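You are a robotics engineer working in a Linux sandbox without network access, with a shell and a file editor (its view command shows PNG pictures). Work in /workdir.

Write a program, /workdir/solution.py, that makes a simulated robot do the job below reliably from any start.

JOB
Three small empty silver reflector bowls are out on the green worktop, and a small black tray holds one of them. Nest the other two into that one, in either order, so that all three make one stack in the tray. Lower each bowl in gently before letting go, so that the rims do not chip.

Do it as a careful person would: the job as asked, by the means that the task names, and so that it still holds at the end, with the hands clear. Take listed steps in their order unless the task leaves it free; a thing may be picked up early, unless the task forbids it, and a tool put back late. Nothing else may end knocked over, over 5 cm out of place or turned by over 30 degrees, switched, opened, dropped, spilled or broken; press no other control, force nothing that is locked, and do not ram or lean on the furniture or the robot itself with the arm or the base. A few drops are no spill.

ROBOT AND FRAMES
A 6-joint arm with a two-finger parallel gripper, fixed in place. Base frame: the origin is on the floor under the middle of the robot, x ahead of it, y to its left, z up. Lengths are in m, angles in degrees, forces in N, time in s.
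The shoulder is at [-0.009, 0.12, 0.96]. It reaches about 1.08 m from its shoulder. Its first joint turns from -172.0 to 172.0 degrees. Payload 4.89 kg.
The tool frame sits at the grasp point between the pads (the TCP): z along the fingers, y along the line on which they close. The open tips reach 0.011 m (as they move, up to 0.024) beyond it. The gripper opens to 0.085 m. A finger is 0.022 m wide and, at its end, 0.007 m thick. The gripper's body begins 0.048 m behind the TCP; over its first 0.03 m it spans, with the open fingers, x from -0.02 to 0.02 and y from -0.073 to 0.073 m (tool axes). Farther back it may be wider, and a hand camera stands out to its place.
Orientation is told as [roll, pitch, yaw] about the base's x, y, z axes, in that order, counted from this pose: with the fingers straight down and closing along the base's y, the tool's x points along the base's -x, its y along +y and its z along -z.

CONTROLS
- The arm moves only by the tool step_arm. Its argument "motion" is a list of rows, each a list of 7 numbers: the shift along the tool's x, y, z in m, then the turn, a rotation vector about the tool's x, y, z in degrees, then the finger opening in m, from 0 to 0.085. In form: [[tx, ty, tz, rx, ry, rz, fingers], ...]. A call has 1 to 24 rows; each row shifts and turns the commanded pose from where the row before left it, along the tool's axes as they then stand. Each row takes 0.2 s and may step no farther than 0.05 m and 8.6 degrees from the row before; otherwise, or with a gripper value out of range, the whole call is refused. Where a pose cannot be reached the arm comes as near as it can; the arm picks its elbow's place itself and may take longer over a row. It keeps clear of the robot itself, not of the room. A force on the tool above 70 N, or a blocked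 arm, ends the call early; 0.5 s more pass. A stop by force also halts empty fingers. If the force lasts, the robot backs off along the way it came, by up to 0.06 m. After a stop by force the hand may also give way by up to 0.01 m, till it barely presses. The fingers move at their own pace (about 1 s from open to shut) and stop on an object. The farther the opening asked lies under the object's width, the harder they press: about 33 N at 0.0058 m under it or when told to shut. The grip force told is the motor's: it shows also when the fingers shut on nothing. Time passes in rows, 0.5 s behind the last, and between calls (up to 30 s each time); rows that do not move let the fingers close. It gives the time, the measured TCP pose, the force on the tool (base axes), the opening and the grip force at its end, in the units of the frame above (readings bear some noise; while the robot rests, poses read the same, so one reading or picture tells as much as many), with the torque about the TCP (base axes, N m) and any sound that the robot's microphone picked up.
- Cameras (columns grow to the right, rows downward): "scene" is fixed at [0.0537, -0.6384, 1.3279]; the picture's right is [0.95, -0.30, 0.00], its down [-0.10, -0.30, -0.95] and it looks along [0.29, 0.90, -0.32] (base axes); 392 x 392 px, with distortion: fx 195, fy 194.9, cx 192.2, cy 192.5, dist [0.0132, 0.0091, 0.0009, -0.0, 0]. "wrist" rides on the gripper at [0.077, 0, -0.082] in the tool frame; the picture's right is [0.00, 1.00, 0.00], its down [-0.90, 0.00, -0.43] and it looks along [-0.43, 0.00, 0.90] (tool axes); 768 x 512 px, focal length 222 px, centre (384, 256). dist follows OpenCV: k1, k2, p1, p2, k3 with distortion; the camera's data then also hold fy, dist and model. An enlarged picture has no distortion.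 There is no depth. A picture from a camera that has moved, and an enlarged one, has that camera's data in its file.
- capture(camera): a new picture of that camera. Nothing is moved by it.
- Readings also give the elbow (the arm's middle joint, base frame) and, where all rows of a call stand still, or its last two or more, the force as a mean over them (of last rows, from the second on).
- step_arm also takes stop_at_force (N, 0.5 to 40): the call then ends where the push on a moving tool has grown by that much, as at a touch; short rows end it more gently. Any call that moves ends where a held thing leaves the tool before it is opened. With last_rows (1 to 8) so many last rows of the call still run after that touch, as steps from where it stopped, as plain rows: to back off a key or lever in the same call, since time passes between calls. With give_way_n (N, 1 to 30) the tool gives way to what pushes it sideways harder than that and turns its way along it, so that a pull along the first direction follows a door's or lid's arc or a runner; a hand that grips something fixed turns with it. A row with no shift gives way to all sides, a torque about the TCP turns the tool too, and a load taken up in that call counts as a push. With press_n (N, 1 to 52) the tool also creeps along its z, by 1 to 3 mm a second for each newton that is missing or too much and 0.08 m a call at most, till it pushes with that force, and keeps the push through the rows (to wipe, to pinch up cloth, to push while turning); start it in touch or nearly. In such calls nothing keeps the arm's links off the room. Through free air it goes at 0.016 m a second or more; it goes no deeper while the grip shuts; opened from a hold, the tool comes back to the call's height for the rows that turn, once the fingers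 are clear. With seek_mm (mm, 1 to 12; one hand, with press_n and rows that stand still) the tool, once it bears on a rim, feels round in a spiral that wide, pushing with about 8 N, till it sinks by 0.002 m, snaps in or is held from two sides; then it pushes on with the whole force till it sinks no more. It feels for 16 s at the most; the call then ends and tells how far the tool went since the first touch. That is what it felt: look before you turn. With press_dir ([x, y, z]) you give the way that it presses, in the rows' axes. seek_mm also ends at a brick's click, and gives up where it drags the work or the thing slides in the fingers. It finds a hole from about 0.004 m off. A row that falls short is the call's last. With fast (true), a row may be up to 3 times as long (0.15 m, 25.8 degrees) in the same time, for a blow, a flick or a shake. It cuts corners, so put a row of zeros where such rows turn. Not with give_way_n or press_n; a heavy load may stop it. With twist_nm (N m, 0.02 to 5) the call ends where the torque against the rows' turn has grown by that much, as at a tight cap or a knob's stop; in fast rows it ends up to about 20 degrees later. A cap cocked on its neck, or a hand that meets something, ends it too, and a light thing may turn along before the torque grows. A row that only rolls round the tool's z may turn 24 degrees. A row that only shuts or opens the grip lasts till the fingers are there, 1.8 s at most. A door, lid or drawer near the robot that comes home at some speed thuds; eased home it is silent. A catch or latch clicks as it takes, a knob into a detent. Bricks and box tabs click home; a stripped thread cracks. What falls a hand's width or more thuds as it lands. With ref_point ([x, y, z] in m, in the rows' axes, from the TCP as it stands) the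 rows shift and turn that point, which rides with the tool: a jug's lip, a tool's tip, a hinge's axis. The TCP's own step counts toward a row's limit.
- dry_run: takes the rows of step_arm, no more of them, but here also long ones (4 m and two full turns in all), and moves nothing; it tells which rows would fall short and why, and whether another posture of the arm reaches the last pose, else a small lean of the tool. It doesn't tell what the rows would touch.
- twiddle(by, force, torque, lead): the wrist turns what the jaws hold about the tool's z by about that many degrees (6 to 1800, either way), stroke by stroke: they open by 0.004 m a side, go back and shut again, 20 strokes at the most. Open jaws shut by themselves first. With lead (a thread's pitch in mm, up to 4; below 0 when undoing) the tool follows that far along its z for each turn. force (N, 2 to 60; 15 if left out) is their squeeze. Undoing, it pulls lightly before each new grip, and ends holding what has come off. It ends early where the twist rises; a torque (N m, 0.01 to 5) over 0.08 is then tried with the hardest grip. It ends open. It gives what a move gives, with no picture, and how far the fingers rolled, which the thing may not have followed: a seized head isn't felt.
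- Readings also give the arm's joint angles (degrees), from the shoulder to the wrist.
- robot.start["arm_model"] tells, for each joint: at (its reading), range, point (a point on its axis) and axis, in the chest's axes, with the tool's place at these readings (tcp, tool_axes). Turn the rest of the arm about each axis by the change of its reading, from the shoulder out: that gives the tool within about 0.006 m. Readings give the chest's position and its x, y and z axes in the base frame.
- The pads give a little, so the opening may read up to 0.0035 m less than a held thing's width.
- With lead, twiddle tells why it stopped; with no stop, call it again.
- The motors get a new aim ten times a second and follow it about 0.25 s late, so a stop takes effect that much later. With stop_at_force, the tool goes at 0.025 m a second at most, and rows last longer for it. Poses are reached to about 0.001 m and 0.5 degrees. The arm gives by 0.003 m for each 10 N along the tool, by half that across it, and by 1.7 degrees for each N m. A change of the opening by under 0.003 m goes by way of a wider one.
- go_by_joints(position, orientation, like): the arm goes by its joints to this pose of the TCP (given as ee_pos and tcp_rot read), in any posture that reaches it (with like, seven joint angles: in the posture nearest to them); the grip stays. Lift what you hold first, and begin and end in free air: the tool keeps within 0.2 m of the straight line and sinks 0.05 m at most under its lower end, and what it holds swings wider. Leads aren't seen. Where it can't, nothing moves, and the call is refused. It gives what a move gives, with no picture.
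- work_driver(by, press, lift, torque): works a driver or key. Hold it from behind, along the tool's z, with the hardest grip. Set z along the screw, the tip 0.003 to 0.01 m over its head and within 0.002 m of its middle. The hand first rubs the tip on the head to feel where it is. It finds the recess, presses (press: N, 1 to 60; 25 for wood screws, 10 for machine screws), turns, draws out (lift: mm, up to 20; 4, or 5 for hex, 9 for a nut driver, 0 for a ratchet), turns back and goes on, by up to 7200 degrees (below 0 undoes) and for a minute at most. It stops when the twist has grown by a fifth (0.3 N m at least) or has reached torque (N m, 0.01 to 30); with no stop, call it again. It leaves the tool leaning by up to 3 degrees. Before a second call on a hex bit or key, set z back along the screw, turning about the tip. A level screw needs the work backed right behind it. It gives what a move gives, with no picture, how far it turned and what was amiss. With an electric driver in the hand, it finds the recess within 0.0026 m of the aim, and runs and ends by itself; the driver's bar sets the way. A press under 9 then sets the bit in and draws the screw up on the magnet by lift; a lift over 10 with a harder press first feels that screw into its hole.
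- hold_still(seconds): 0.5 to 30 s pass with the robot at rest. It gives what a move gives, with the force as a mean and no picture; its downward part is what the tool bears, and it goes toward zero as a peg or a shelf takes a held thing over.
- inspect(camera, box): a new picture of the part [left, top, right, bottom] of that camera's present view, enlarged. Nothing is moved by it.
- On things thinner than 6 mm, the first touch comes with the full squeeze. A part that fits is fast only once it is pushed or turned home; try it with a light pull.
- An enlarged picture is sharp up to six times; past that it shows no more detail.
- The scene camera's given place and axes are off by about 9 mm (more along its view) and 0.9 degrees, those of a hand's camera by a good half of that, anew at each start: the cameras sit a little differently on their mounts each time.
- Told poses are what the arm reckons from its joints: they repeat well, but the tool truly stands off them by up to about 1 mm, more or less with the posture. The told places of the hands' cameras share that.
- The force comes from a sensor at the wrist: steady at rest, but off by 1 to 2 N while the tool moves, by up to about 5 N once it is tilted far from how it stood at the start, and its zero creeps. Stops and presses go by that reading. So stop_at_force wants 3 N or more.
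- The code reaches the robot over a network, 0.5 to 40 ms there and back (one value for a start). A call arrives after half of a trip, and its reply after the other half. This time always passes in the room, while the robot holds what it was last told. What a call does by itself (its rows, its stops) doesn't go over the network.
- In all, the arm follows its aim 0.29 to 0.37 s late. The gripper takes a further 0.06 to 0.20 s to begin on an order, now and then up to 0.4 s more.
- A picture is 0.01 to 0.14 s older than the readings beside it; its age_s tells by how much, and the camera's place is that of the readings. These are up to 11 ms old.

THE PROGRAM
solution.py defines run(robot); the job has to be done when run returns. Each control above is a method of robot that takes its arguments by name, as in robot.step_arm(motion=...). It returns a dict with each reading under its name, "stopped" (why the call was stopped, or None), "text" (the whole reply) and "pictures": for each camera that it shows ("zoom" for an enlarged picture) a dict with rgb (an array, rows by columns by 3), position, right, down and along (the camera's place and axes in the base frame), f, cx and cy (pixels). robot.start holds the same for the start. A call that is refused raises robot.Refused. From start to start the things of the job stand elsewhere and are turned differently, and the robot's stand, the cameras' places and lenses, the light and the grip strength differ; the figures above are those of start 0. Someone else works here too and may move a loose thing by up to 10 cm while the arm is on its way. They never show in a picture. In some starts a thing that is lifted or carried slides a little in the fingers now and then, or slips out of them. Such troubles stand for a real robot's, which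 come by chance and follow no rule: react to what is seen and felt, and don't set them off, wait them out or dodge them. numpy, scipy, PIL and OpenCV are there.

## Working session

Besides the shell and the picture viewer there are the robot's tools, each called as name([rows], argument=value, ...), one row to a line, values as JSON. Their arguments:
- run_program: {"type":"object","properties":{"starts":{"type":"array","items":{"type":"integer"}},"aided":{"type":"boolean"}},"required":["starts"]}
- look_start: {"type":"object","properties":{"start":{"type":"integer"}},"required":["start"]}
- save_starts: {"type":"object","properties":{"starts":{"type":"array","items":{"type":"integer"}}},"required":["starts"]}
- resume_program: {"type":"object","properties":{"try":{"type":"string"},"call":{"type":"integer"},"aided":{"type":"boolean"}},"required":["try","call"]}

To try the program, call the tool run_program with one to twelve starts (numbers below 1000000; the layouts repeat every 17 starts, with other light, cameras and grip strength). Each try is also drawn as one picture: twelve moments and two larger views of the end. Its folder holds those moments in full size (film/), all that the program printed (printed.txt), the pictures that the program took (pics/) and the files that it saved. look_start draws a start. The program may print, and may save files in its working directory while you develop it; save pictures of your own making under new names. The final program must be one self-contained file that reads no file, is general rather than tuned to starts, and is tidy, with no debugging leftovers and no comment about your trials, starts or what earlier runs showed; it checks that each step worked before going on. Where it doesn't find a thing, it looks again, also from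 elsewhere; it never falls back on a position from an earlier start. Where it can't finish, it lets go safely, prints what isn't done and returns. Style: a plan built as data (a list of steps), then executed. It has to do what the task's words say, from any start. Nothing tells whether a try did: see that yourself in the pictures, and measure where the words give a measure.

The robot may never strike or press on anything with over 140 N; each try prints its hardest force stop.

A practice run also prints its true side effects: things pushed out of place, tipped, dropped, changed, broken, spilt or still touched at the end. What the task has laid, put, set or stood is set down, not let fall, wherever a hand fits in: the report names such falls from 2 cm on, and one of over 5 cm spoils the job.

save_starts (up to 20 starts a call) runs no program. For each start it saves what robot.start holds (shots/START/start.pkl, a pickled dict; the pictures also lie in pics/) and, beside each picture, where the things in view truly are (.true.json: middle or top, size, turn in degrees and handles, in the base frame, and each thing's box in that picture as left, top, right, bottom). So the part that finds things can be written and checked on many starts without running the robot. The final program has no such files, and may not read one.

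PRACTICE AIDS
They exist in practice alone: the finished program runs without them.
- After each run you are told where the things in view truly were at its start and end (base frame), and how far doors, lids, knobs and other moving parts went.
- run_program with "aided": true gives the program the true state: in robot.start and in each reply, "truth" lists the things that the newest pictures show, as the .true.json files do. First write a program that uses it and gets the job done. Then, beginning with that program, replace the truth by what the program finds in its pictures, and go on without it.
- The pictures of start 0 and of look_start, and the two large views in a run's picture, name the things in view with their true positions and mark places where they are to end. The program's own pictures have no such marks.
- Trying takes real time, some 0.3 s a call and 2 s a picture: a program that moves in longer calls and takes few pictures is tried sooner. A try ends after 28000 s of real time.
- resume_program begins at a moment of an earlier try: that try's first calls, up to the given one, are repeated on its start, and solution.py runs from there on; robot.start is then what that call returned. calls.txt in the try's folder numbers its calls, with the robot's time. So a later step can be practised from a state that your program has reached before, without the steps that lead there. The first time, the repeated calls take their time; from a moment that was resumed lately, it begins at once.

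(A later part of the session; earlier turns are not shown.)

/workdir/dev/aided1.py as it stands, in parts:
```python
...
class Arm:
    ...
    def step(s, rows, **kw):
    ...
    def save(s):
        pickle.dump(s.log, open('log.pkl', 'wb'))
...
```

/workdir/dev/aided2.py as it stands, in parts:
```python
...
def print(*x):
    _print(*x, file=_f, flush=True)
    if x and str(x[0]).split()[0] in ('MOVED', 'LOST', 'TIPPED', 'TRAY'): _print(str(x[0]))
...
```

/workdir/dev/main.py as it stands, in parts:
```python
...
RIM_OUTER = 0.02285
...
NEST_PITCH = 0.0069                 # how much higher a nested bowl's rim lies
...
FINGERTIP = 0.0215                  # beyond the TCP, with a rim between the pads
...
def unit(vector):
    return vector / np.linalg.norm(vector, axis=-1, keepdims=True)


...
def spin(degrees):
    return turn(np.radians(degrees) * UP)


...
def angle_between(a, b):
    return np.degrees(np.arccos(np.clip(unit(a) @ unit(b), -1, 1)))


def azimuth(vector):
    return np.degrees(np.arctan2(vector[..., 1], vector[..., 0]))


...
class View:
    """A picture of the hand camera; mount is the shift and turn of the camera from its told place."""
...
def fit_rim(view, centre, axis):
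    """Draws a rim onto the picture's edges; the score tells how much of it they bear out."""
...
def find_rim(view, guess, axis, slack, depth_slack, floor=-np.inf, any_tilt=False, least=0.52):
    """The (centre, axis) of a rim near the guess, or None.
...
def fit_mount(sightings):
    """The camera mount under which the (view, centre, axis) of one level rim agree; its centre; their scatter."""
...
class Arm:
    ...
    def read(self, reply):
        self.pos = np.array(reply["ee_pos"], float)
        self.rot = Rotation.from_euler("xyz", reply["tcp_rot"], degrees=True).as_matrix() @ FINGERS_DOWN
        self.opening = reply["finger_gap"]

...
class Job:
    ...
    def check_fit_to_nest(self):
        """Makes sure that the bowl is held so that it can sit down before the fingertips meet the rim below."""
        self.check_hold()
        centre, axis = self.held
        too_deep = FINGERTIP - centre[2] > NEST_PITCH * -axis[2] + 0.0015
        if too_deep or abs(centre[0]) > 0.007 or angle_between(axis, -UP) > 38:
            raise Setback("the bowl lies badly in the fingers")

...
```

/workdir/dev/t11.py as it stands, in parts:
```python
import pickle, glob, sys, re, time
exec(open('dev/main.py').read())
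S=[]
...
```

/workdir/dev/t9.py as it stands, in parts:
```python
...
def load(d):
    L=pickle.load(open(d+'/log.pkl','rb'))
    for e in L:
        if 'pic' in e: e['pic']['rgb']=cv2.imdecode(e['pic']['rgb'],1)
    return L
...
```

View /workdir/dev/m.png

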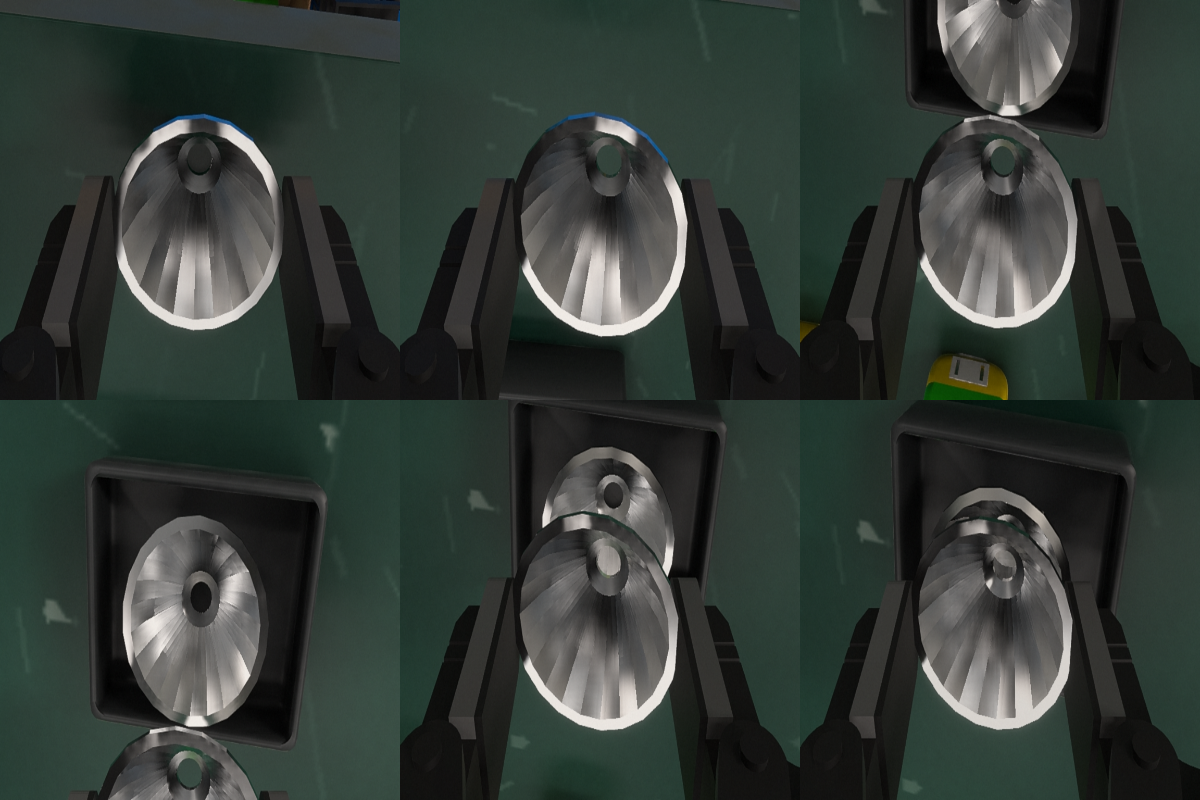

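```bash
cd /workdir && cat > dev/t16.py <<'E'
import sys,glob,re,numpy as np
sys.path.insert(0,'dev'); import main as M
from scipy.spatial.transform import Rotation as R
rows=[]
for f in sorted(glob.glob('runs/01[5-7]*/dbg.txt')+glob.glob('runs/00[78]*/dbg.txt')):
    rot=None; step=''
    for l in open(f):
        if 'STEP' in l: step=l.split('STEP')[1].strip()
        m=re.search(r'#\d+ step .*?\[.*?\] \[(.*?)\] F',l)
        if m: rot=R.from_euler('xyz',[float(v) for v in m.group(1).split(',')],degrees=True).as_matrix()@M.FINGERS_DOWN
        m=re.search(r"sight .*'tilt (\S+) az (\S+?)'",l)
        if m: ti,az=float(m.group(1)),float(m.group(2)); ax=M.spin(az)@[np.sin(np.radians(ti)),0,np.cos(np.radians(ti))]
        m=re.search(r'HELD \[(.*?)\]',l)
        if m and not step.startswith('grip'):
            h=np.array([float(v) for v in m.group(1).split()]); a=rot.T@ax; d=4.5-h[2]
            rows.append((d+22.85*abs(a[1])-6.9*-a[2], d-6.9*-a[2], f.split('/')[1], step, h, np.degrees(np.arcsin(a[1]))))
rows.sort(key=lambda r:-r[0]); print(len(rows), np.percentile([r[0] for r in rows],[50,90,95,99]).round(1))
for r in rows[:24]: print('%.1f old %.1f %s %s %s roll %.1f'%r)
E
python3 dev/t16.py
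```

```text
Traceback (most recent call last):
  File "/workdir/dev/t16.py", line 15, in <module>
    h=np.array([float(v) for v in m.group(1).split()]); a=rot.T@ax; d=4.5-h[2]
                                                                ^^
NameError: name 'ax' is not defined. Did you mean: 'max'?
```

```bash
cd /workdir && sed -i "s#+glob.glob('runs/00\[78\]\*/dbg.txt')##" dev/t16.py && python3 dev/t16.py
```

```text
345 [-2.5 -0.5  0.6  1.9]
4.6 old 4.0 015_start500135 lower bowl 2 into the stack [ 5.4  0.5 -6.4] roll -1.3
3.5 old 3.4 015_start500131 lift bowl 3 [-0.2  0.8 -5.5] roll 0.3
2.5 old 1.8 016_start500144 lift bowl 3 [-0.2  0.  -0.2] roll 1.7
2.0 old 1.2 015_start500135 carry bowl 2 to the tray [ 0.6  0.1 -3.6] roll -2.0
1.8 old 1.5 015_start500135 lower bowl 2 into the stack [ 5.   0.1 -3.9] roll 0.8
1.8 old 1.0 015_start500135 lower bowl 2 into the stack [ 1.   0.1 -3.4] roll -2.0
1.6 old 0.9 015_start500135 lower bowl 2 into the stack [ 1.1  0.  -3.3] roll -1.8
1.6 old 1.1 015_start500135 lower bowl 3 into the stack [ 1.4  0.1 -3.4] roll 1.2
1.5 old -0.2 016_start500146 carry bowl 2 to the tray [ 1.1 -0.2 -2.2] roll -4.3
1.5 old 1.0 015_start500135 carry bowl 3 to the tray [ 1.2  0.3 -3.3] roll 1.2
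1.5 old 1.0 015_start500135 lower bowl 3 into the stack [ 1.3  0.1 -3.3] roll 1.2
1.3 old 1.2 017_start500156 carry bowl 3 to the tray [ 4.2 -0.6 -3.5] roll 0.4
1.3 old 0.8 015_start500135 lower bowl 3 into the stack [ 1.4  0.2 -3.1] roll 1.2
1.3 old 1.1 017_start500156 lower bowl 3 into the stack [ 4.3 -0.6 -3.4] roll 0.5
1.3 old 1.2 017_start500156 lift bowl 3 [ 4.3  0.3 -3.5] roll 0.3
1.0 old 0.9 017_start500156 lower bowl 3 into the stack [ 4.5 -0.7 -3.2] roll 0.4
0.8 old -1.1 015_start500133 carry bowl 2 to the tray [ 0.6  0.2 -0.1] roll -4.7
0.7 old 0.1 015_start500130 lift bowl 3 [-1.3  0.4 -0.6] roll -1.4
0.4 old -0.1 017_start500160 lower bowl 3 into the stack [ 2.6 -0.6 -1.8] roll 1.1
0.4 old -0.8 015_start500133 lower bowl 2 into the stack [ 0.3  0.5 -0.4] roll -3.0
0.4 old -0.6 016_start500146 lift bowl 2 [ 1.5  0.  -1.8] roll -2.4
0.4 old -0.9 015_start500133 lower bowl 2 into the stack [ 0.5  0.4 -0.3] roll -3.2
0.3 old -0.7 015_start500128 lift bowl 2 [-1.  -0.4 -0.5] roll 2.7
0.3 old -0.2 017_start500160 lower bowl 3 into the stack [ 2.7 -0.7 -1.7] roll 1.2
```

```bash
cd /workdir && cp dev/main.py dev/main_v4.py && python3 - <<'E'
p='dev/main.py'; s=open(p).read()
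a='''        too_deep = FINGERTIP - centre[2] > NEST_PITCH * -axis[2] + 0.0015
'''
b='''        lower_tip = FINGERTIP - centre[2] + RIM_OUTER * abs(axis[1])        # how far it reaches past the rim
        too_deep = lower_tip > NEST_PITCH * -axis[2] + 0.002
'''
assert s.count(a)==1; open(p,'w').write(s.replace(a,b))
E
cp dev/main.py solution.py && python3 -c "import solution" && rm -rf __pycache__
```

```text
(no output)
```

run_program(starts=[500174,500175,500176,500177,500178,500179,500180,500181,500182,500183,500184,500185])

```text
start 500174: the program ran to its end; ended at 87 s after 78 calls; force stops 0; side effects: none; picture: runs/019_start500174/film.png
truly, at the start (base frame, m): reflector middle [0.686, 0.544, 0.777], turned -45.0 degrees; reflector middle [0.748, 0.356, 0.773], turned 65.0 degrees
truly, at the end (base frame, m): reflector middle [0.686, 0.545, 0.791], turned -28.0 degrees; reflector middle [0.686, 0.545, 0.777], turned -46.0 degrees; reflector middle [0.686, 0.545, 0.784], turned 81.0 degrees; bit box middle [0.686, 0.544, 0.771], turned -45.0 degrees; yellow-ringed torch plug slider middle [0.866, 0.579, 0.789], slid to 0.0 (shut 0.0, open 0.016); green-ringed torch middle [0.848, 0.686, 0.783], turned -47.0 degrees; unscrewed torch middle [0.771, 0.757, 0.783], turned -44.0 degrees; yellow-ringed torch middle [0.909, 0.626, 0.783], turned 138.0 degrees; yellow-ringed torch switch middle [0.923, 0.642, 0.804], slid to -0.0 (shut 0.0, open 0.005); unscrewed torch middle [0.711, 0.817, 0.783], turned -49.0 degrees; lens ring middle [0.907, 0.741, 0.791], turned -47.0 degrees; unscrewed torch middle [0.65, 0.877, 0.783], turned -41.0 degrees
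truly, parts that move: yellow-ringed torch plug slider slides from 0 (shut) to 16 (open) mm: 0 at the start, 0 to 0 on the way, 0 at the end; yellow-ringed torch switch slides from 0 (shut) to 5 (open) mm: -0 at the start, -0 to -0 on the way, -0 at the end; green-ringed torch plug slider slides from 0 (shut) to 16 (open) mm: 0 at the start, 0 to 0 on the way, 0 at the end; tester power switch turns from -12 (shut) to 12 (open) degrees: -12 at the start, -12 to -12 on the way, -12 at the end; torch plug slider slides from 0 (shut) to 16 (open) mm: 0 at the start, 0 to 0 on the way, 0 at the end
All 3 bowls are nested in the tray.

start 500175: the program ran to its end; ended at 141 s after 112 calls; force stops 0; side effects: none; picture: runs/019_start500175/film.png
truly, at the start (base frame, m): reflector middle [0.424, 0.715, 0.773], turned 70.0 degrees; reflector middle [0.686, 0.544, 0.777], turned -45.0 degrees; reflector middle [0.766, 0.384, 0.773], turned 3.0 degrees
truly, at the end (base frame, m): reflector middle [0.684, 0.542, 0.791], turned 154.0 degrees; reflector middle [0.684, 0.542, 0.777], turned -40.0 degrees; reflector middle [0.684, 0.542, 0.783], turned 95.0 degrees; bit box middle [0.685, 0.543, 0.771], turned -45.0 degrees; yellow-ringed torch plug slider middle [0.866, 0.579, 0.789], slid to 0.0 (shut 0.0, open 0.016); green-ringed torch middle [0.848, 0.686, 0.783], turned -47.0 degrees; unscrewed torch middle [0.771, 0.757, 0.783], turned -44.0 degrees; yellow-ringed torch middle [0.909, 0.626, 0.783], turned 138.0 degrees; yellow-ringed torch switch middle [0.923, 0.642, 0.804], slid to -0.0 (shut 0.0, open 0.005); unscrewed torch middle [0.711, 0.817, 0.783], turned -49.0 degrees; unscrewed torch middle [0.65, 0.877, 0.783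], turned -41.0 degrees; lens ring middle [0.907, 0.741, 0.791], turned -47.0 degrees
truly, parts that move: yellow-ringed torch plug slider slides from 0 (shut) to 16 (open) mm: 0 at the start, 0 to 0 on the way, 0 at the end; yellow-ringed torch switch slides from 0 (shut) to 5 (open) mm: -0 at the start, -0 to -0 on the way, -0 at the end; torch plug slider slides from 0 (shut) to 16 (open) mm: 0 at the start, 0 to 0 on the way, 0 at the end; green-ringed torch plug slider slides from 0 (shut) to 16 (open) mm: 0 at the start, 0 to 0 on the way, 0 at the end; tester power switch turns from -12 (shut) to 12 (open) degrees: -12 at the start, -12 to -12 on the way, -12 at the end
Could not lower bowl 3 into the stack: the bowl does not sit in the stack.
All 3 bowls are nested in the tray.

start 500176: the program ran to its end; ended at 88 s after 82 calls; force stops 0; side effects: none; picture: runs/019_start500176/film.png
truly, at the start (base frame, m): reflector middle [0.497, 0.823, 0.773], turned 159.0 degrees; reflector middle [0.686, 0.545, 0.777], turned -45.0 degrees; reflector middle [0.722, 0.362, 0.773], turned -57.0 degrees
truly, at the end (base frame, m): reflector middle [0.686, 0.546, 0.791], turned 154.0 degrees; reflector middle [0.686, 0.546, 0.777], turned -46.0 degrees; reflector middle [0.686, 0.546, 0.784], turned -71.0 degrees; bit box middle [0.686, 0.545, 0.771], turned -45.0 degrees; yellow-ringed torch plug slider middle [0.866, 0.579, 0.789], slid to 0.0 (shut 0.0, open 0.016); green-ringed torch middle [0.848, 0.686, 0.783], turned -47.0 degrees; unscrewed torch middle [0.77, 0.757, 0.783], turned -44.0 degrees; yellow-ringed torch middle [0.908, 0.626, 0.783], turned 138.0 degrees; yellow-ringed torch switch middle [0.923, 0.642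, 0.804], slid to -0.0 (shut 0.0, open 0.005); unscrewed torch middle [0.71, 0.817, 0.783], turned -49.0 degrees; unscrewed torch middle [0.65, 0.877, 0.783], turned -41.0 degrees; lens ring middle [0.907, 0.741, 0.791], turned -47.0 degrees
truly, parts that move: yellow-ringed torch plug slider slides from 0 (shut) to 16 (open) mm: 0 at the start, 0 to 0 on the way, 0 at the end; yellow-ringed torch switch slides from 0 (shut) to 5 (open) mm: -0 at the start, -0 to -0 on the way, -0 at the end; green-ringed torch plug slider slides from 0 (shut) to 16 (open) mm: 0 at the start, 0 to 0 on the way, 0 at the end; tester power switch turns from -12 (shut) to 12 (open) degrees: -12 at the start, -12 to -12 on the way, -12 at the end
All 3 bowls are nested in the tray.

start 500177: the program ran to its end; ended at 82 s after 72 calls; force stops 0; side effects: none; picture: runs/019_start500177/film.png
truly, at the start (base frame, m): reflector middle [0.622, 0.68, 0.773], turned -88.0 degrees; reflector middle [0.686, 0.615, 0.777], turned -45.0 degrees; reflector middle [0.895, 0.5, 0.773], turned -104.0 degrees
truly, at the end (base frame, m): reflector middle [0.685, 0.616, 0.783], turned -92.0 degrees; reflector middle [0.685, 0.616, 0.777], turned -47.0 degrees; reflector middle [0.685, 0.616, 0.791], turned -82.0 degrees; bit box middle [0.686, 0.615, 0.771], turned -45.0 degrees; yellow-ringed torch plug slider middle [0.866, 0.65, 0.789], slid to 0.0 (shut 0.0, open 0.016); green-ringed torch middle [0.848, 0.757, 0.783], turned -47.0 degrees; unscrewed torch middle [0.77, 0.828, 0.783], turned -44.0 degrees; yellow-ringed torch middle [0.908, 0.697, 0.783], turned 138.0 degrees; yellow-ringed torch switch middle [0.923, 0.713, 0.804], slid to -0.0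 (shut 0.0, open 0.005); unscrewed torch middle [0.71, 0.888, 0.783], turned -49.0 degrees; lens ring middle [0.907, 0.812, 0.791], turned -47.0 degrees; unscrewed torch middle [0.65, 0.948, 0.783], turned -41.0 degrees; wiping cloth middle [1.006, 0.561, 0.761], its own corners [[0.909, 0.558, 0.761], [1.004, 0.475, 0.763], [1.095, 0.561, 0.764], [1.001, 0.645, 0.762]], 100% lying open; lens ring middle [0.962, 0.757, 0.791], turned 138.0 degrees
truly, parts that move: yellow-ringed torch plug slider slides from 0 (shut) to 16 (open) mm: 0 at the start, 0 to 0 on the way, 0 at the end; yellow-ringed torch switch slides from 0 (shut) to 5 (open) mm: -0 at the start, -0 to -0 on the way, -0 at the end; torch plug slider slides from 0 (shut) to 16 (open) mm: 0 at the start, 0 to 0 on the way, 0 at the end; green-ringed torch plug slider slides from 0 (shut) to 16 (open) mm: 0 at the start, 0 to 0 on the way, 0 at the end
All 3 bowls are nested in the tray.

start 500178: the program ran to its end; ended at 92 s after 78 calls; force stops 0; side effects: none; picture: runs/019_start500178/film.png
truly, at the start (base frame, m): reflector middle [0.5, 0.825, 0.773], turned -15.0 degrees; reflector middle [0.686, 0.615, 0.777], turned -45.0 degrees; reflector middle [0.778, 0.402, 0.773], turned -75.0 degrees
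truly, at the end (base frame, m): reflector middle [0.686, 0.615, 0.791], turned -32.0 degrees; reflector middle [0.686, 0.616, 0.777], turned -45.0 degrees; reflector middle [0.686, 0.616, 0.784], turned -70.0 degrees; bit box middle [0.686, 0.615, 0.771], turned -45.0 degrees; yellow-ringed torch plug slider middle [0.866, 0.65, 0.789], slid to 0.0 (shut 0.0, open 0.016); green-ringed torch middle [0.848, 0.757, 0.783], turned -47.0 degrees; unscrewed torch middle [0.771, 0.827, 0.783], turned -44.0 degrees; yellow-ringed torch middle [0.909, 0.696, 0.783], turned 138.0 degrees; yellow-ringed torch switch middle [0.923, 0.713, 0.804], slid to -0.0 (shut 0.0, open 0.005); unscrewed torch middle [0.711, 0.887, 0.783], turned -49.0 degrees; lens ring middle [0.907, 0.812, 0.791], turned -47.0 degrees; unscrewed torch middle [0.65, 0.947, 0.783], turned -41.0 degrees; wiping cloth middle [1.006, 0.561, 0.761], its own corners [[0.909, 0.558, 0.761], [1.005, 0.474, 0.763], [1.095, 0.56, 0.764], [1.001, 0.645, 0.762]], 100% lying open; lens ring middle [0.962, 0.756, 0.791], turned 138.0 degrees
truly, parts that move: yellow-ringed torch switch slides from 0 (shut) to 5 (open) mm: -0 at the start, -0 to -0 on the way, -0 at the end; green-ringed torch plug slider slides from 0 (shut) to 16 (open) mm: 0 at the start, 0 to 0 on the way, 0 at the end; yellow-ringed torch plug slider slides from 0 (shut) to 16 (open) mm: 0 at the start, 0 to 0 on the way, 0 at the end; tester power switch turns from -12 (shut) to 12 (open) degrees: -12 at the start, -12 to -12 on the way, -12 at the end; torch plug slider slides from 0 (shut) to 16 (open) mm: 0 at the start, 0 to 0 on the way, 0 at the end
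All 3 bowls are nested in the tray.

start 500179: the program ran to its end; ended at 74 s after 72 calls; force stops 0; side effects: none; picture: runs/019_start500179/film.png
truly, at the start (base frame, m): reflector middle [0.746, 0.586, 0.773], turned 121.0 degrees; reflector middle [0.65, 0.58, 0.777], turned -45.0 degrees; reflector middle [0.555, 0.561, 0.773], turned 161.0 degrees
truly, at the end (base frame, m): reflector middle [0.65, 0.58, 0.784], turned 126.0 degrees; reflector middle [0.65, 0.58, 0.777], turned -46.0 degrees; reflector middle [0.65, 0.58, 0.791], turned 157.0 degrees; bit box middle [0.65, 0.58, 0.771], turned -45.0 degrees; green-ringed torch middle [0.813, 0.722, 0.783], turned -47.0 degrees; unscrewed torch middle [0.735, 0.792, 0.783], turned -44.0 degrees; yellow-ringed torch middle [0.873, 0.661, 0.783], turned 138.0 degrees; yellow-ringed torch switch middle [0.887, 0.678, 0.804], slid to -0.0 (shut 0.0, open 0.005); unscrewed torch middle [0.675, 0.852, 0.783], turned -49.0 degrees; lens ring middle [0.871, 0.777, 0.791], turned -47.0 degrees; unscrewed torch middle [0.615, 0.912, 0.783], turned -41.0 degrees; wiping cloth middle [0.97, 0.526, 0.761], its own corners [[0.874, 0.523, 0.761], [0.969, 0.439, 0.763], [1.059, 0.525, 0.764], [0.965, 0.61, 0.762]], 100% lying open
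truly, parts that move: green-ringed torch plug slider slides from 0 (shut) to 16 (open) mm: 0 at the start, 0 to 0 on the way, 0 at the end; yellow-ringed torch plug slider slides from 0 (shut) to 16 (open) mm: 0 at the start, 0 to 0 on the way, 0 at the end; yellow-ringed torch switch slides from 0 (shut) to 5 (open) mm: -0 at the start, -0 to -0 on the way, -0 at the end; tester power switch turns from -12 (shut) to 12 (open) degrees: -12 at the start, -12 to -12 on the way, -12 at the end
All 3 bowls are nested in the tray.

start 500180: the program ran to its end; ended at 96 s after 89 calls; force stops 0; side effects: none; picture: runs/019_start500180/film.png
truly, at the start (base frame, m): reflector middle [0.44, 0.933, 0.773], turned 121.0 degrees; reflector middle [0.615, 0.615, 0.777], turned -45.0 degrees; reflector middle [0.665, 0.472, 0.773], turned -176.0 degrees; bit box middle [0.615, 0.615, 0.771], turned -45.0 degrees
truly, at the end (base frame, m): reflector middle [0.615, 0.614, 0.791], turned 102.0 degrees; reflector middle [0.616, 0.614, 0.777], turned -44.0 degrees; reflector middle [0.616, 0.614, 0.784], turned -168.0 degrees; bit box middle [0.615, 0.615, 0.771], turned -45.0 degrees; green-ringed torch middle [0.777, 0.757, 0.783], turned -47.0 degrees; unscrewed torch middle [0.7, 0.827, 0.783], turned -44.0 degrees; yellow-ringed torch middle [0.838, 0.696, 0.783], turned 138.0 degrees; yellow-ringed torch switch middle [0.852, 0.713, 0.804], slid to -0.0 (shut 0.0, open 0.005); unscrewed torch middle [0.64, 0.887, 0.783], turned -49.0 degrees; lens ring middle [0.836, 0.812, 0.791], turned -47.0 degrees; wiping cloth middle [0.935, 0.561, 0.761], its own corners [[0.839, 0.558, 0.761], [0.934, 0.474, 0.763], [1.024, 0.56, 0.764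], [0.93, 0.645, 0.762]], 100% lying open; unscrewed torch middle [0.58, 0.947, 0.783], turned -41.0 degrees; lens ring middle [0.892, 0.756, 0.791], turned 138.0 degrees
truly, parts that move: yellow-ringed torch plug slider slides from 0 (shut) to 16 (open) mm: 0 at the start, 0 to 0 on the way, 0 at the end; yellow-ringed torch switch slides from 0 (shut) to 5 (open) mm: -0 at the start, -0 to -0 on the way, -0 at the end; green-ringed torch plug slider slides from 0 (shut) to 16 (open) mm: 0 at the start, 0 to 0 on the way, 0 at the end; tester power switch turns from -12 (shut) to 12 (open) degrees: -12 at the start, -12 to -12 on the way, -12 at the end; torch plug slider slides from 0 (shut) to 16 (open) mm: 0 at the start, 0 to 0 on the way, 0 at the end
All 3 bowls are nested in the tray.

start 500181: the program ran to its end; ended at 77 s after 73 calls; force stops 0; side effects: none; picture: runs/019_start500181/film.png
truly, at the start (base frame, m): reflector middle [0.481, 0.666, 0.773], turned -169.0 degrees; reflector middle [0.615, 0.545, 0.777], turned -45.0 degrees; reflector middle [0.621, 0.379, 0.773], turned 66.0 degrees; bit box middle [0.615, 0.545, 0.771], turned -45.0 degrees
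truly, at the end (base frame, m): reflector middle [0.614, 0.544, 0.792], turned -167.0 degrees; reflector middle [0.614, 0.544, 0.777], turned -45.0 degrees; reflector middle [0.614, 0.544, 0.784], turned 78.0 degrees; bit box middle [0.615, 0.545, 0.771], turned -45.0 degrees; yellow-ringed torch plug slider middle [0.796, 0.579, 0.789], slid to 0.0 (shut 0.0, open 0.016); green-ringed torch middle [0.777, 0.686, 0.783], turned -47.0 degrees; unscrewed torch middle [0.7, 0.757, 0.783], turned -44.0 degrees; yellow-ringed torch middle [0.838, 0.626, 0.783], turned 138.0 degrees; yellow-ringed torch switch middle [0.852, 0.642, 0.804], slid to -0.0 (shut 0.0, open 0.005); unscrewed torch middle [0.64, 0.817, 0.783], turned -49.0 degrees; lens ring middle [0.836, 0.741, 0.791], turned -47.0 degrees; unscrewed torch middle [0.579, 0.877, 0.783], turned -41.0 degrees; wiping cloth middle [0.935, 0.49, 0.761], its own corners [[0.839, 0.487, 0.761], [0.934, 0.404, 0.763], [1.024, 0.49, 0.764], [0.93, 0.574, 0.762]], 100% lying open
truly, parts that move: yellow-ringed torch plug slider slides from 0 (shut) to 16 (open) mm: 0 at the start, 0 to 0 on the way, 0 at the end; green-ringed torch plug slider slides from 0 (shut) to 16 (open) mm: 0 at the start, 0 to 0 on the way, 0 at the end; yellow-ringed torch switch slides from 0 (shut) to 5 (open) mm: -0 at the start, -0 to -0 on the way, -0 at the end
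All 3 bowls are nested in the tray.

start 500182: the program ran to its end; ended at 77 s after 77 calls; force stops 0; side effects: none; picture: runs/019_start500182/film.png
truly, at the start (base frame, m): reflector middle [0.593, 0.535, 0.773], turned 65.0 degrees; reflector middle [0.651, 0.58, 0.777], turned -45.0 degrees; reflector middle [0.692, 0.648, 0.773], turned 56.0 degrees; bit box middle [0.651, 0.58, 0.771], turned -45.0 degrees
truly, at the end (base frame, m): reflector middle [0.65, 0.579, 0.784], turned 66.0 degrees; reflector middle [0.65, 0.579, 0.777], turned -44.0 degrees; reflector middle [0.65, 0.579, 0.791], turned 23.0 degrees; bit box middle [0.651, 0.58, 0.771], turned -45.0 degrees; yellow-ringed torch plug slider middle [0.831, 0.614, 0.789], slid to 0.0 (shut 0.0, open 0.016); green-ringed torch middle [0.813, 0.721, 0.783], turned -47.0 degrees; unscrewed torch middle [0.735, 0.792, 0.783], turned -44.0 degrees; yellow-ringed torch middle [0.873, 0.661, 0.783], turned 138.0 degrees; yellow-ringed torch switch middle [0.888, 0.677, 0.804], slid to -0.0 (shut 0.0, open 0.005); unscrewed torch middle [0.675, 0.852, 0.783], turned -49.0 degrees; lens ring middle [0.872, 0.776, 0.791], turned -47.0 degrees; unscrewed torch middle [0.615, 0.912, 0.783], turned -41.0 degrees; wiping cloth middle [0.97, 0.525, 0.761], its own corners [[0.874, 0.522, 0.761], [0.969, 0.439, 0.763], [1.059, 0.525, 0.764], [0.966, 0.609, 0.762]], 100% lying open
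truly, parts that move: yellow-ringed torch plug slider slides from 0 (shut) to 16 (open) mm: 0 at the start, 0 to 0 on the way, 0 at the end; yellow-ringed torch switch slides from 0 (shut) to 5 (open) mm: -0 at the start, -0 to -0 on the way, -0 at the end; green-ringed torch plug slider slides from 0 (shut) to 16 (open) mm: 0 at the start, 0 to 0 on the way, 0 at the end; tester power switch turns from -12 (shut) to 12 (open) degrees: -12 at the start, -12 to -12 on the way, -12 at the end; torch plug slider slides from 0 (shut) to 16 (open) mm: 0 at the start, 0 to 0 on the way, 0 at the end
All 3 bowls are nested in the tray.

start 500183: the program ran to its end; ended at 84 s after 79 calls; force stops 0; side effects: none; picture: runs/019_start500183/film.png
truly, at the start (base frame, m): reflector middle [0.532, 0.807, 0.773], turned -119.0 degrees; reflector middle [0.727, 0.492, 0.773], turned -14.0 degrees
truly, at the end (base frame, m): reflector middle [0.651, 0.651, 0.792], turned -131.0 degrees; reflector middle [0.651, 0.651, 0.777], turned -45.0 degrees; reflector middle [0.651, 0.651, 0.784], turned 22.0 degrees; bit box middle [0.65, 0.651, 0.771], turned -45.0 degrees; yellow-ringed torch plug slider middle [0.831, 0.685, 0.789], slid to 0.0 (shut 0.0, open 0.016); green-ringed torch middle [0.813, 0.793, 0.783], turned -47.0 degrees; unscrewed torch middle [0.735, 0.863, 0.783], turned -44.0 degrees; yellow-ringed torch middle [0.873, 0.732, 0.783], turned 138.0 degrees; yellow-ringed torch switch middle [0.887, 0.748, 0.804], slid to -0.0 (shut 0.0, open 0.005); unscrewed torch middle [0.675, 0.923, 0.783], turned -49.0 degrees; lens ring middle [0.871, 0.847, 0.791], turned -47.0 degrees; wiping cloth middle [0.97, 0.596, 0.761],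 its own corners [[0.874, 0.594, 0.761], [0.969, 0.51, 0.763], [1.059, 0.596, 0.764], [0.965, 0.68, 0.762]], 100% lying open; unscrewed torch middle [0.615, 0.983, 0.783], turned -41.0 degrees
truly, parts that move: yellow-ringed torch plug slider slides from 0 (shut) to 16 (open) mm: 0 at the start, 0 to 0 on the way, 0 at the end; yellow-ringed torch switch slides from 0 (shut) to 5 (open) mm: -0 at the start, -0 to -0 on the way, -0 at the end; torch plug slider slides from 0 (shut) to 16 (open) mm: 0 at the start, 0 to 0 on the way, 0 at the end; green-ringed torch plug slider slides from 0 (shut) to 16 (open) mm: 0 at the start, 0 to 0 on the way, 0 at the end
All 3 bowls are nested in the tray.

start 500184: the program ran to its end; ended at 84 s after 81 calls; force stops 0; side effects: none; picture: runs/019_start500184/film.png
truly, at the start (base frame, m): reflector middle [0.379, 0.9, 0.773], turned 50.0 degrees; reflector middle [0.58, 0.58, 0.777], turned -45.0 degrees; reflector middle [0.481, 0.505, 0.773], turned -175.0 degrees
truly, at the end (base frame, m): reflector middle [0.58, 0.58, 0.791], turned 27.0 degrees; reflector middle [0.58, 0.58, 0.777], turned -44.0 degrees; reflector middle [0.58, 0.58, 0.783], turned -179.0 degrees; bit box middle [0.58, 0.58, 0.771], turned -45.0 degrees; green-ringed torch middle [0.742, 0.722, 0.783], turned -47.0 degrees; unscrewed torch middle [0.664, 0.792, 0.783], turned -44.0 degrees; yellow-ringed torch middle [0.802, 0.661, 0.783], turned 138.0 degrees; yellow-ringed torch switch middle [0.817, 0.678, 0.804], slid to -0.0 (shut 0.0, open 0.005); unscrewed torch middle [0.604, 0.852, 0.783], turned -49.0 degrees; lens ring middle [0.801, 0.777, 0.791], turned -47.0 degrees; wiping cloth middle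 [0.9, 0.526, 0.761], its own corners [[0.803, 0.523, 0.761], [0.898, 0.439, 0.763], [0.989, 0.525, 0.764], [0.895, 0.61, 0.762]], 100% lying open; unscrewed torch middle [0.544, 0.912, 0.783], turned -41.0 degrees; lens ring middle [0.856, 0.721, 0.791], turned 138.0 degrees
truly, parts that move: yellow-ringed torch plug slider slides from 0 (shut) to 16 (open) mm: 0 at the start, 0 to 0 on the way, 0 at the end; green-ringed torch plug slider slides from 0 (shut) to 16 (open) mm: 0 at the start, 0 to 0 on the way, 0 at the end; torch plug slider slides from 0 (shut) to 16 (open) mm: 0 at the start, 0 to 0 on the way, 0 at the end; yellow-ringed torch switch slides from 0 (shut) to 5 (open) mm: -0 at the start, -0 to -0 on the way, -0 at the end
All 3 bowls are nested in the tray.

start 500185: the program ran to its end; ended at 78 s after 73 calls; force stops 0; side effects: none; picture: runs/019_start500185/film.png
truly, at the start (base frame, m): reflector middle [0.564, 0.614, 0.773], turned -119.0 degrees; reflector middle [0.651, 0.58, 0.777], turned -45.0 degrees; reflector middle [0.788, 0.339, 0.773], turned -167.0 degrees
truly, at the end (base frame, m): reflector middle [0.65, 0.579, 0.784], turned -129.0 degrees; reflector middle [0.65, 0.579, 0.777], turned -45.0 degrees; reflector middle [0.65, 0.579, 0.791], turned -148.0 degrees; bit box middle [0.651, 0.58, 0.771], turned -45.0 degrees; yellow-ringed torch plug slider middle [0.831, 0.614, 0.789], slid to 0.0 (shut 0.0, open 0.016); green-ringed torch middle [0.813, 0.721, 0.783], turned -47.0 degrees; unscrewed torch middle [0.735, 0.792, 0.783], turned -44.0 degrees; yellow-ringed torch middle [0.873, 0.661, 0.783], turned 138.0 degrees; yellow-ringed torch switch middle [0.888, 0.677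, 0.804], slid to -0.0 (shut 0.0, open 0.005); unscrewed torch middle [0.675, 0.852, 0.783], turned -49.0 degrees; lens ring middle [0.872, 0.776, 0.791], turned -47.0 degrees; unscrewed torch middle [0.615, 0.912, 0.783], turned -41.0 degrees; wiping cloth middle [0.97, 0.525, 0.761], its own corners [[0.874, 0.522, 0.761], [0.969, 0.439, 0.763], [1.059, 0.525, 0.764], [0.966, 0.609, 0.762]], 100% lying open
truly, parts that move: yellow-ringed torch plug slider slides from 0 (shut) to 16 (open) mm: 0 at the start, 0 to 0 on the way, 0 at the end; yellow-ringed torch switch slides from 0 (shut) to 5 (open) mm: -0 at the start, -0 to -0 on the way, -0 at the end; green-ringed torch plug slider slides from 0 (shut) to 16 (open) mm: 0 at the start, 0 to 0 on the way, 0 at the end
All 3 bowls are nested in the tray.
```

```bash
cd /workdir; sed -n 52,112p runs/019_start500175/calls.txt | tr '\n' ';'; echo; ls runs/019_start500175/pics | grep png | sed -n 22,70p | tr '\n' ' '; python3 - <<'E'
import glob,numpy as np,cv2
from PIL import Image
fs=sorted(glob.glob('runs/019_start500175/pics/*_zoom.png'))[-20:]
ims=[]
for f in fs:
    im=np.array(Image.open(f).convert('RGB')); h,w=im.shape[:2]; s=250/max(h,w); im=cv2.resize(im,None,fx=s,fy=s,interpolation=cv2.INTER_AREA)
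    c=np.zeros((250,250,3),np.uint8); c[:im.shape[0],:im.shape[1]]=im[:250,:250]
    cv2.putText(c,f.split('/')[-1][:3],(4,18),0,0.6,(255,255,0),2); ims.append(c)
Image.fromarray(np.vstack([np.hstack(ims[i:i+5]) for i in range(0,20,5)])).save('dev/m.png')
E
```

```text
52 60.8 s capture;53 60.9 s inspect;54 63.6 s step_arm;55 63.6 s capture;56 63.7 s inspect;57 66.5 s step_arm;58 67.7 s step_arm;59 67.8 s inspect;60 70.2 s step_arm;61 70.2 s inspect;62 71.7 s step_arm;63 71.7 s inspect;64 74.0 s step_arm;65 74.0 s inspect;66 78.3 s step_arm;67 79.7 s step_arm;68 79.7 s inspect;69 79.9 s inspect;70 81.5 s step_arm;71 81.6 s inspect;72 83.7 s step_arm;73 83.8 s inspect;74 89.5 s step_arm;75 91.0 s step_arm;76 91.0 s capture;77 92.7 s step_arm;78 94.9 s step_arm;79 97.4 s step_arm;80 102.5 s step_arm;81 103.8 s step_arm;82 105.5 s step_arm;83 107.3 s step_arm;84 107.3 s capture;85 107.4 s inspect;86 109.3 s step_arm;87 109.3 s capture;88 109.4 s inspect;89 112.2 s step_arm;90 113.5 s step_arm;91 113.5 s inspect;92 116.1 s step_arm;93 116.2 s inspect;94 118.2 s step_arm;95 118.3 s inspect;96 120.5 s step_arm;97 120.6 s inspect;98 124.1 s step_arm;99 125.3 s step_arm;100 125.4 s inspect;101 125.6 s inspect;102 127.2 s step_arm;103 127.3 s inspect;104 129.5 s step_arm;105 129.6 s inspect;106 134.4 s step_arm;107 135.7 s step_arm;108 137.2 s step_arm;109 138.6 s step_arm;110 138.6 s capture;111 138.7 s inspect;112 140.6 s step_arm;
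038_zoom.png 041_zoom.png 043_zoom.png 045_zoom.png 049_zoom.png 050_zoom.png 052_zoom.png 055_zoom.png 061_wrist.png 062_zoom.png 065_wrist.png 066_zoom.png 069_zoom.png 072_zoom.png 074_zoom.png 076_zoom.png 080_zoom.png 081_zoom.png 083_zoom.png 086_zoom.png 090_wrist.png 100_wrist.png 101_zoom.png 104_wrist.png 105_zoom.png 108_zoom.png 111_zoom.png 113_zoom.png 115_zoom.png 119_zoom.png 120_zoom.png 122_zoom.png 124_zoom.png 130_wrist.png 131_zoom.png 
```

View /workdir/dev/m.png

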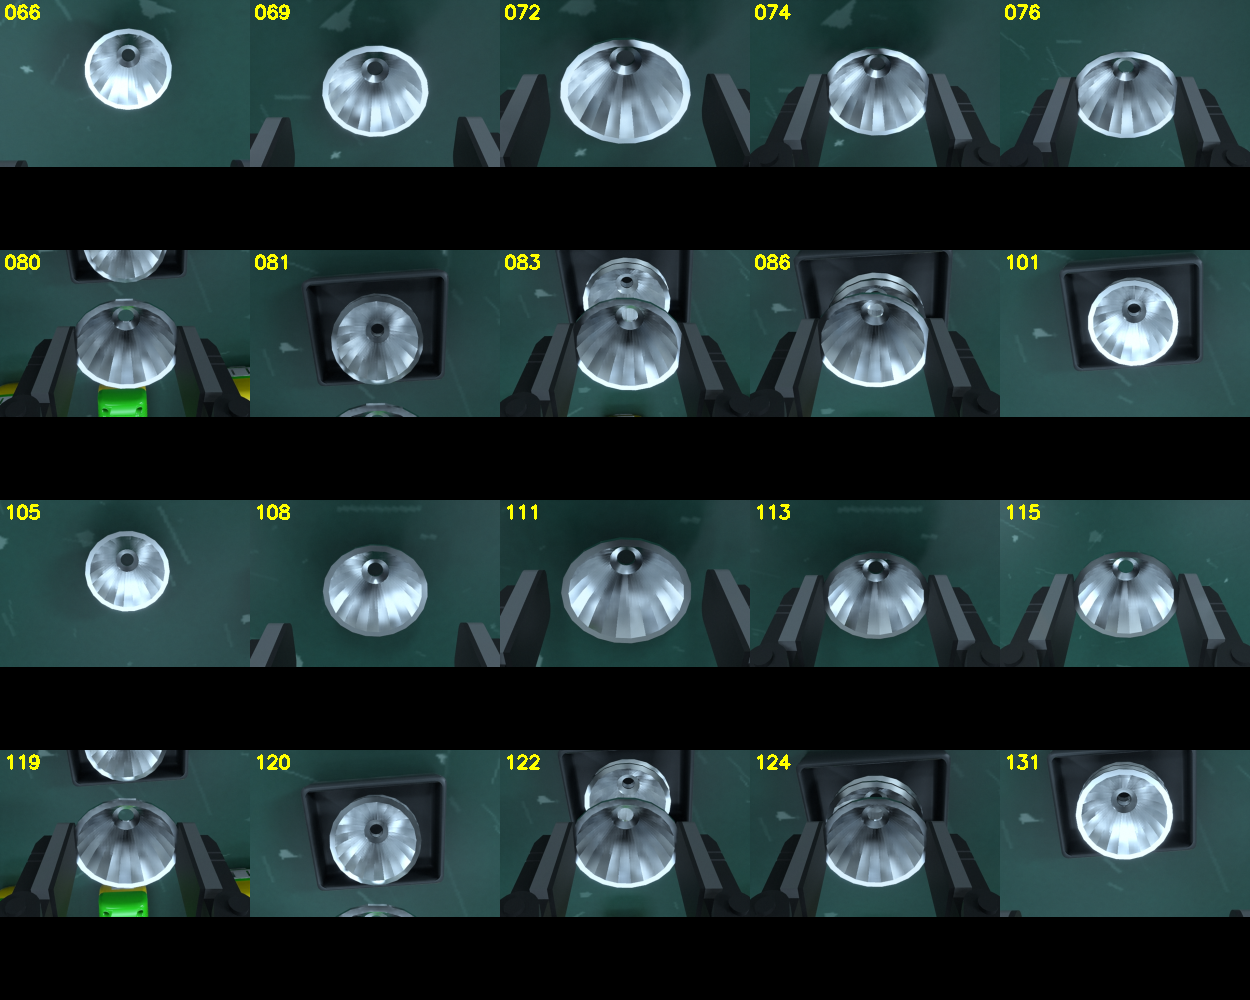

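```bash
cd /workdir && ls runs/019_start500175/pics | grep png | head -22 | tr '\n' ' '; cat > dev/t15.py <<'E'
import sys, json, glob, numpy as np, cv2
sys.path.insert(0,'dev'); import main as M
from PIL import Image
d='runs/019_start500175/pics/'
def pic(n,k='zoom'):
    j=json.load(open(f'{d}{n:03d}_{k}.json')); p={k:(np.array(v) if isinstance(v,list) else v) for k,v in j.items()}
    p['rgb']=np.array(Image.open(f'{d}{n:03d}_{k}.png').convert('RGB')); return p
ns=[int(f.split('/')[-1][:3]) for f in sorted(glob.glob(d+'*_zoom.png'))]
S=[]
for n in [n for n in ns if 9<n<28]:
    v=M.View(pic(n),np.zeros(6)); r=M.find_rim(v,np.array([.686,.544,.79]),M.UP,0.03,0.035)
    if r: S.append((v,*r))
mount,c,sc=M.fit_mount(S); print(len(S),mount.round(4),c.round(4),sc)
prev=None
for n,k in [(n,'zoom') for n in (74,76,80,81,83,86)]+[(90,'wrist')]+[(n,'zoom') for n in (101,113,115,119,120,122,124,131)]:
    p=pic(n,k); v=M.View(p,mount); best=None
    if k=='zoom':
        ray=M.unit(v.axes@np.r_[(v.size/2-v.middle)/v.f,1]); gs=[v.pos+ray*dist for dist in (0.11,0.125,0.14,0.16)]
    else: gs=[v.pos+v.axes@prev]
    for g in gs:
        r=M.find_rim(v,g,M.UP,0.02,0.012,least=0.2)
        if r:
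            f=M.fit_rim(v,*r)
            if best is None or f.score>best.score: best=f
    prev=(best.centre-v.pos)@v.axes
    print(n,'cam',p['position'].round(4),'rim',best.centre.round(4),'s%.2f tilt %.1f az %.0f'%(best.score,M.angle_between(best.axis,M.UP),M.azimuth(best.axis)),'in cam mm',(prev*1000).round(1))
a=pic(90,'wrist')['rgb'][180:420,264:504]
Image.fromarray(np.hstack([cv2.resize(a,(512,512)),pic(86)['rgb']])).save('dev/m.png')
E
python3 dev/t15.py
```

```text
000_scene.png 000_wrist.png 002_wrist.png 003_zoom.png 006_wrist.png 007_zoom.png 009_wrist.png 010_zoom.png 011_zoom.png 012_zoom.png 015_wrist.png 016_zoom.png 018_zoom.png 020_zoom.png 023_zoom.png 025_zoom.png 028_zoom.png 030_wrist.png 031_zoom.png 034_wrist.png 035_zoom.png 038_zoom.png 6 [-0.0008 -0.0003  0.0114  0.0034  0.0038  0.0035] [0.6859 0.5442 0.7906] 0.00040479439492918244
74 cam [0.347  0.711  0.8849] rim [0.4235 0.7151 0.7864] s0.79 tilt 0.1 az 16 in cam mm [  0.2  26.4 110.7]
76 cam [0.3466 0.7109 0.9482] rim [0.4232 0.7149 0.8497] s0.81 tilt 0.1 az 15 in cam mm [  0.2  26.4 110.7]
80 cam [0.6496 0.5135 0.9482] rim [0.7082 0.5636 0.85  ] s0.80 tilt 0.3 az 157 in cam mm [  0.2  26.5 110.7]
81 cam [0.6498 0.5135 0.948 ] rim [0.6869 0.5446 0.7977] s0.87 tilt 0.3 az -16 in cam mm [  0.2 -22.1 144.9]
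83 cam [0.6282 0.4945 0.9296] rim [0.6862 0.5439 0.8344] s0.75 tilt 3.7 az -56 in cam mm [1.000e-01 2.690e+01 1.076e+02]
86 cam [0.6283 0.4917 0.911 ] rim [0.6854 0.5411 0.8151] s0.80 tilt 3.8 az -46 in cam mm [1.000e-01 2.700e+01 1.077e+02]
90 cam [0.6288 0.4922 0.9326] rim [0.6846 0.5407 0.8351] s0.74 tilt 4.0 az -31 in cam mm [1.00e-01 2.72e+01 1.08e+02]
101 cam [0.6283 0.4951 0.9943] rim [0.6817 0.5378 0.8086] s0.65 tilt 8.0 az 9 in cam mm [ -3.  -16.9 185.8]
113 cam [0.6747 0.4593 0.885 ] rim [0.7427 0.4224 0.7864] s0.76 tilt 0.2 az -10 in cam mm [  0.2  27.9 110.9]
115 cam [0.6746 0.4592 0.9486] rim [0.7426 0.4224 0.8499] s0.76 tilt 0.2 az -20 in cam mm [  0.2  27.9 110.9]
119 cam [0.6463 0.5096 0.9473] rim [0.7054 0.5604 0.8488] s0.79 tilt 0.5 az -118 in cam mm [  0.2  27.8 111.2]
120 cam [0.6463 0.5096 0.9475] rim [0.6839 0.5414 0.7972] s0.91 tilt 1.1 az -52 in cam mm [-1.000e-01 -2.060e+01  1.454e+02]
122 cam [0.6257 0.491  0.9304] rim [0.6849 0.5409 0.8315] s0.77 tilt 0.4 az 176 in cam mm [  0.2  27.8 111.2]
124 cam [0.6243 0.4918 0.9106] rim [0.6836 0.5418 0.8117] s0.79 tilt 0.4 az -180 in cam mm [  0.2  27.8 111.2]
131 cam [0.6265 0.4915 0.9937] rim [0.6817 0.5398 0.8065] s0.78 tilt 13.1 az -141 in cam mm [ -0.3 -13.6 189.2]
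```

View /workdir/dev/m.png

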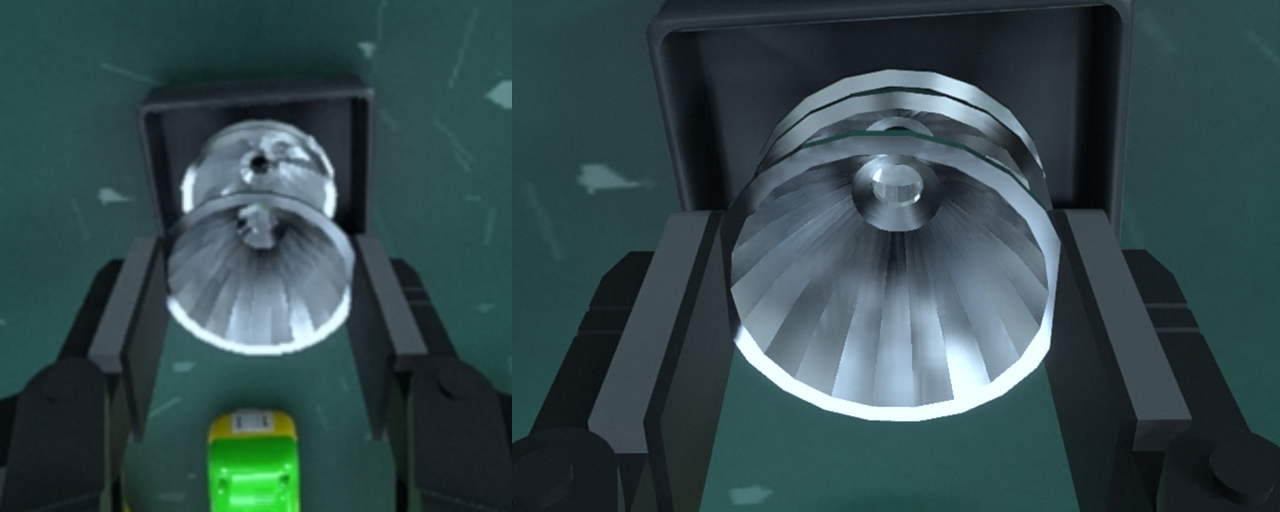

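```bash
cd /workdir && cat > dev/t17.py <<'E'
import sys, json, glob, numpy as np, cv2
sys.path.insert(0,'dev'); import main as M
from PIL import Image
def loader(d):
    def pic(n,k='zoom'):
        j=json.load(open(f'{d}{n:03d}_{k}.json')); p={k:(np.array(v) if isinstance(v,list) else v) for k,v in j.items()}
        p['rgb']=np.array(Image.open(f'{d}{n:03d}_{k}.png').convert('RGB')); return p
    return pic
fit0=M.fit_rim
def spy(v,c,a):
    f=fit0(v,c,a)
    if VERB: print('     fit s%.2f'%f.score,((f.centre-v.pos)@v.axes*1000).round(1),'tilt %.1f az %.0f'%(M.angle_between(f.axis,M.UP),M.azimuth(f.axis)))
    return f
M.fit_rim=spy
np.set_printoptions(suppress=True)
for run,cal,c0,first,seq in (('019_start500175',(18,20,23,25,28),[.686,.544,.79],[.4235,.7151,.7864],(74,76,80,83,86)),
                       ('018_start500167',(11,13,16,18,21),[.58,.58,.79],[.4812,.5046,.7861],(35,37,41,44,47))):
    VERB=False; pic=loader(f'runs/{run}/pics/'); S=[]
    for n in cal:
        v=M.View(pic(n),np.zeros(6)); S.append((v,*M.find_rim(v,np.array(c0),M.UP,0.03,0.035)))
    mount,c,sc=M.fit_mount(S); print(run,sc); held=None
    for n in seq:
        v=M.View(pic(n),mount); VERB=n>=seq[-2]
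        g,a=(np.array(first),M.UP) if held is None else (v.pos+v.axes@held[0],v.axes@held[1])
        r=M.find_rim(v,g,a,0.012,0.012,0.758)
        held=((r[0]-v.pos)@v.axes,r[1]@v.axes)
        print(n,r[0].round(4),(held[0]*1000).round(1),'tilt %.1f az %.0f'%(M.angle_between(r[1],M.UP),M.azimuth(r[1])))
E
python3 dev/t17.py
```

```text
019_start500175 0.00015656923537093274
74 [0.424  0.7153 0.7865] [  0.2  26.4 110.7] tilt 0.1 az 13
76 [0.4236 0.7151 0.8498] [  0.2  26.4 110.7] tilt 0.1 az 10
80 [0.7084 0.564  0.8501] [  0.2  26.5 110.7] tilt 0.2 az 162
     fit s0.55 [ -0.3  26.8 110.9] tilt 1.5 az 174
     fit s0.65 [  1.5  29.  112.5] tilt 0.9 az 172
     fit s0.65 [  1.5  29.  112.6] tilt 1.0 az 177
83 [0.6885 0.5479 0.8309] [  1.5  29.  112.5] tilt 0.9 az 172
     fit s0.64 [  1.5  28.9 112.9] tilt 0.8 az -152
     fit s0.64 [  1.5  28.9 112.8] tilt 0.8 az -154
     fit s0.64 [  1.5  29.  113.2] tilt 1.2 az -146
86 [0.6877 0.5451 0.8114] [  1.5  28.9 112.8] tilt 0.8 az -154
018_start500167 0.0001750170714112064
35 [0.4812 0.5046 0.7861] [ -1.5  25.4 117.5] tilt 0.4 az -44
37 [0.4798 0.5028 0.8273] [ -1.6  24.5 114. ] tilt 7.3 az -43
41 [0.5988 0.601  0.8263] [ -1.6  24.5 114.1] tilt 0.2 az -33
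     fit s0.79 [ -1.6  23.9 112.4] tilt 4.5 az -53
     fit s0.79 [ -1.6  23.9 112.4] tilt 4.5 az -53
44 [0.5792 0.5782 0.8262] [ -1.6  23.9 112.4] tilt 4.5 az -53
     fit s0.77 [ -1.6  23.9 112.3] tilt 0.2 az 51
     fit s0.77 [ -1.6  23.9 112.3] tilt 0.2 az 51
47 [0.5794 0.5801 0.8044] [ -1.6  23.9 112.3] tilt 0.2 az 51
```

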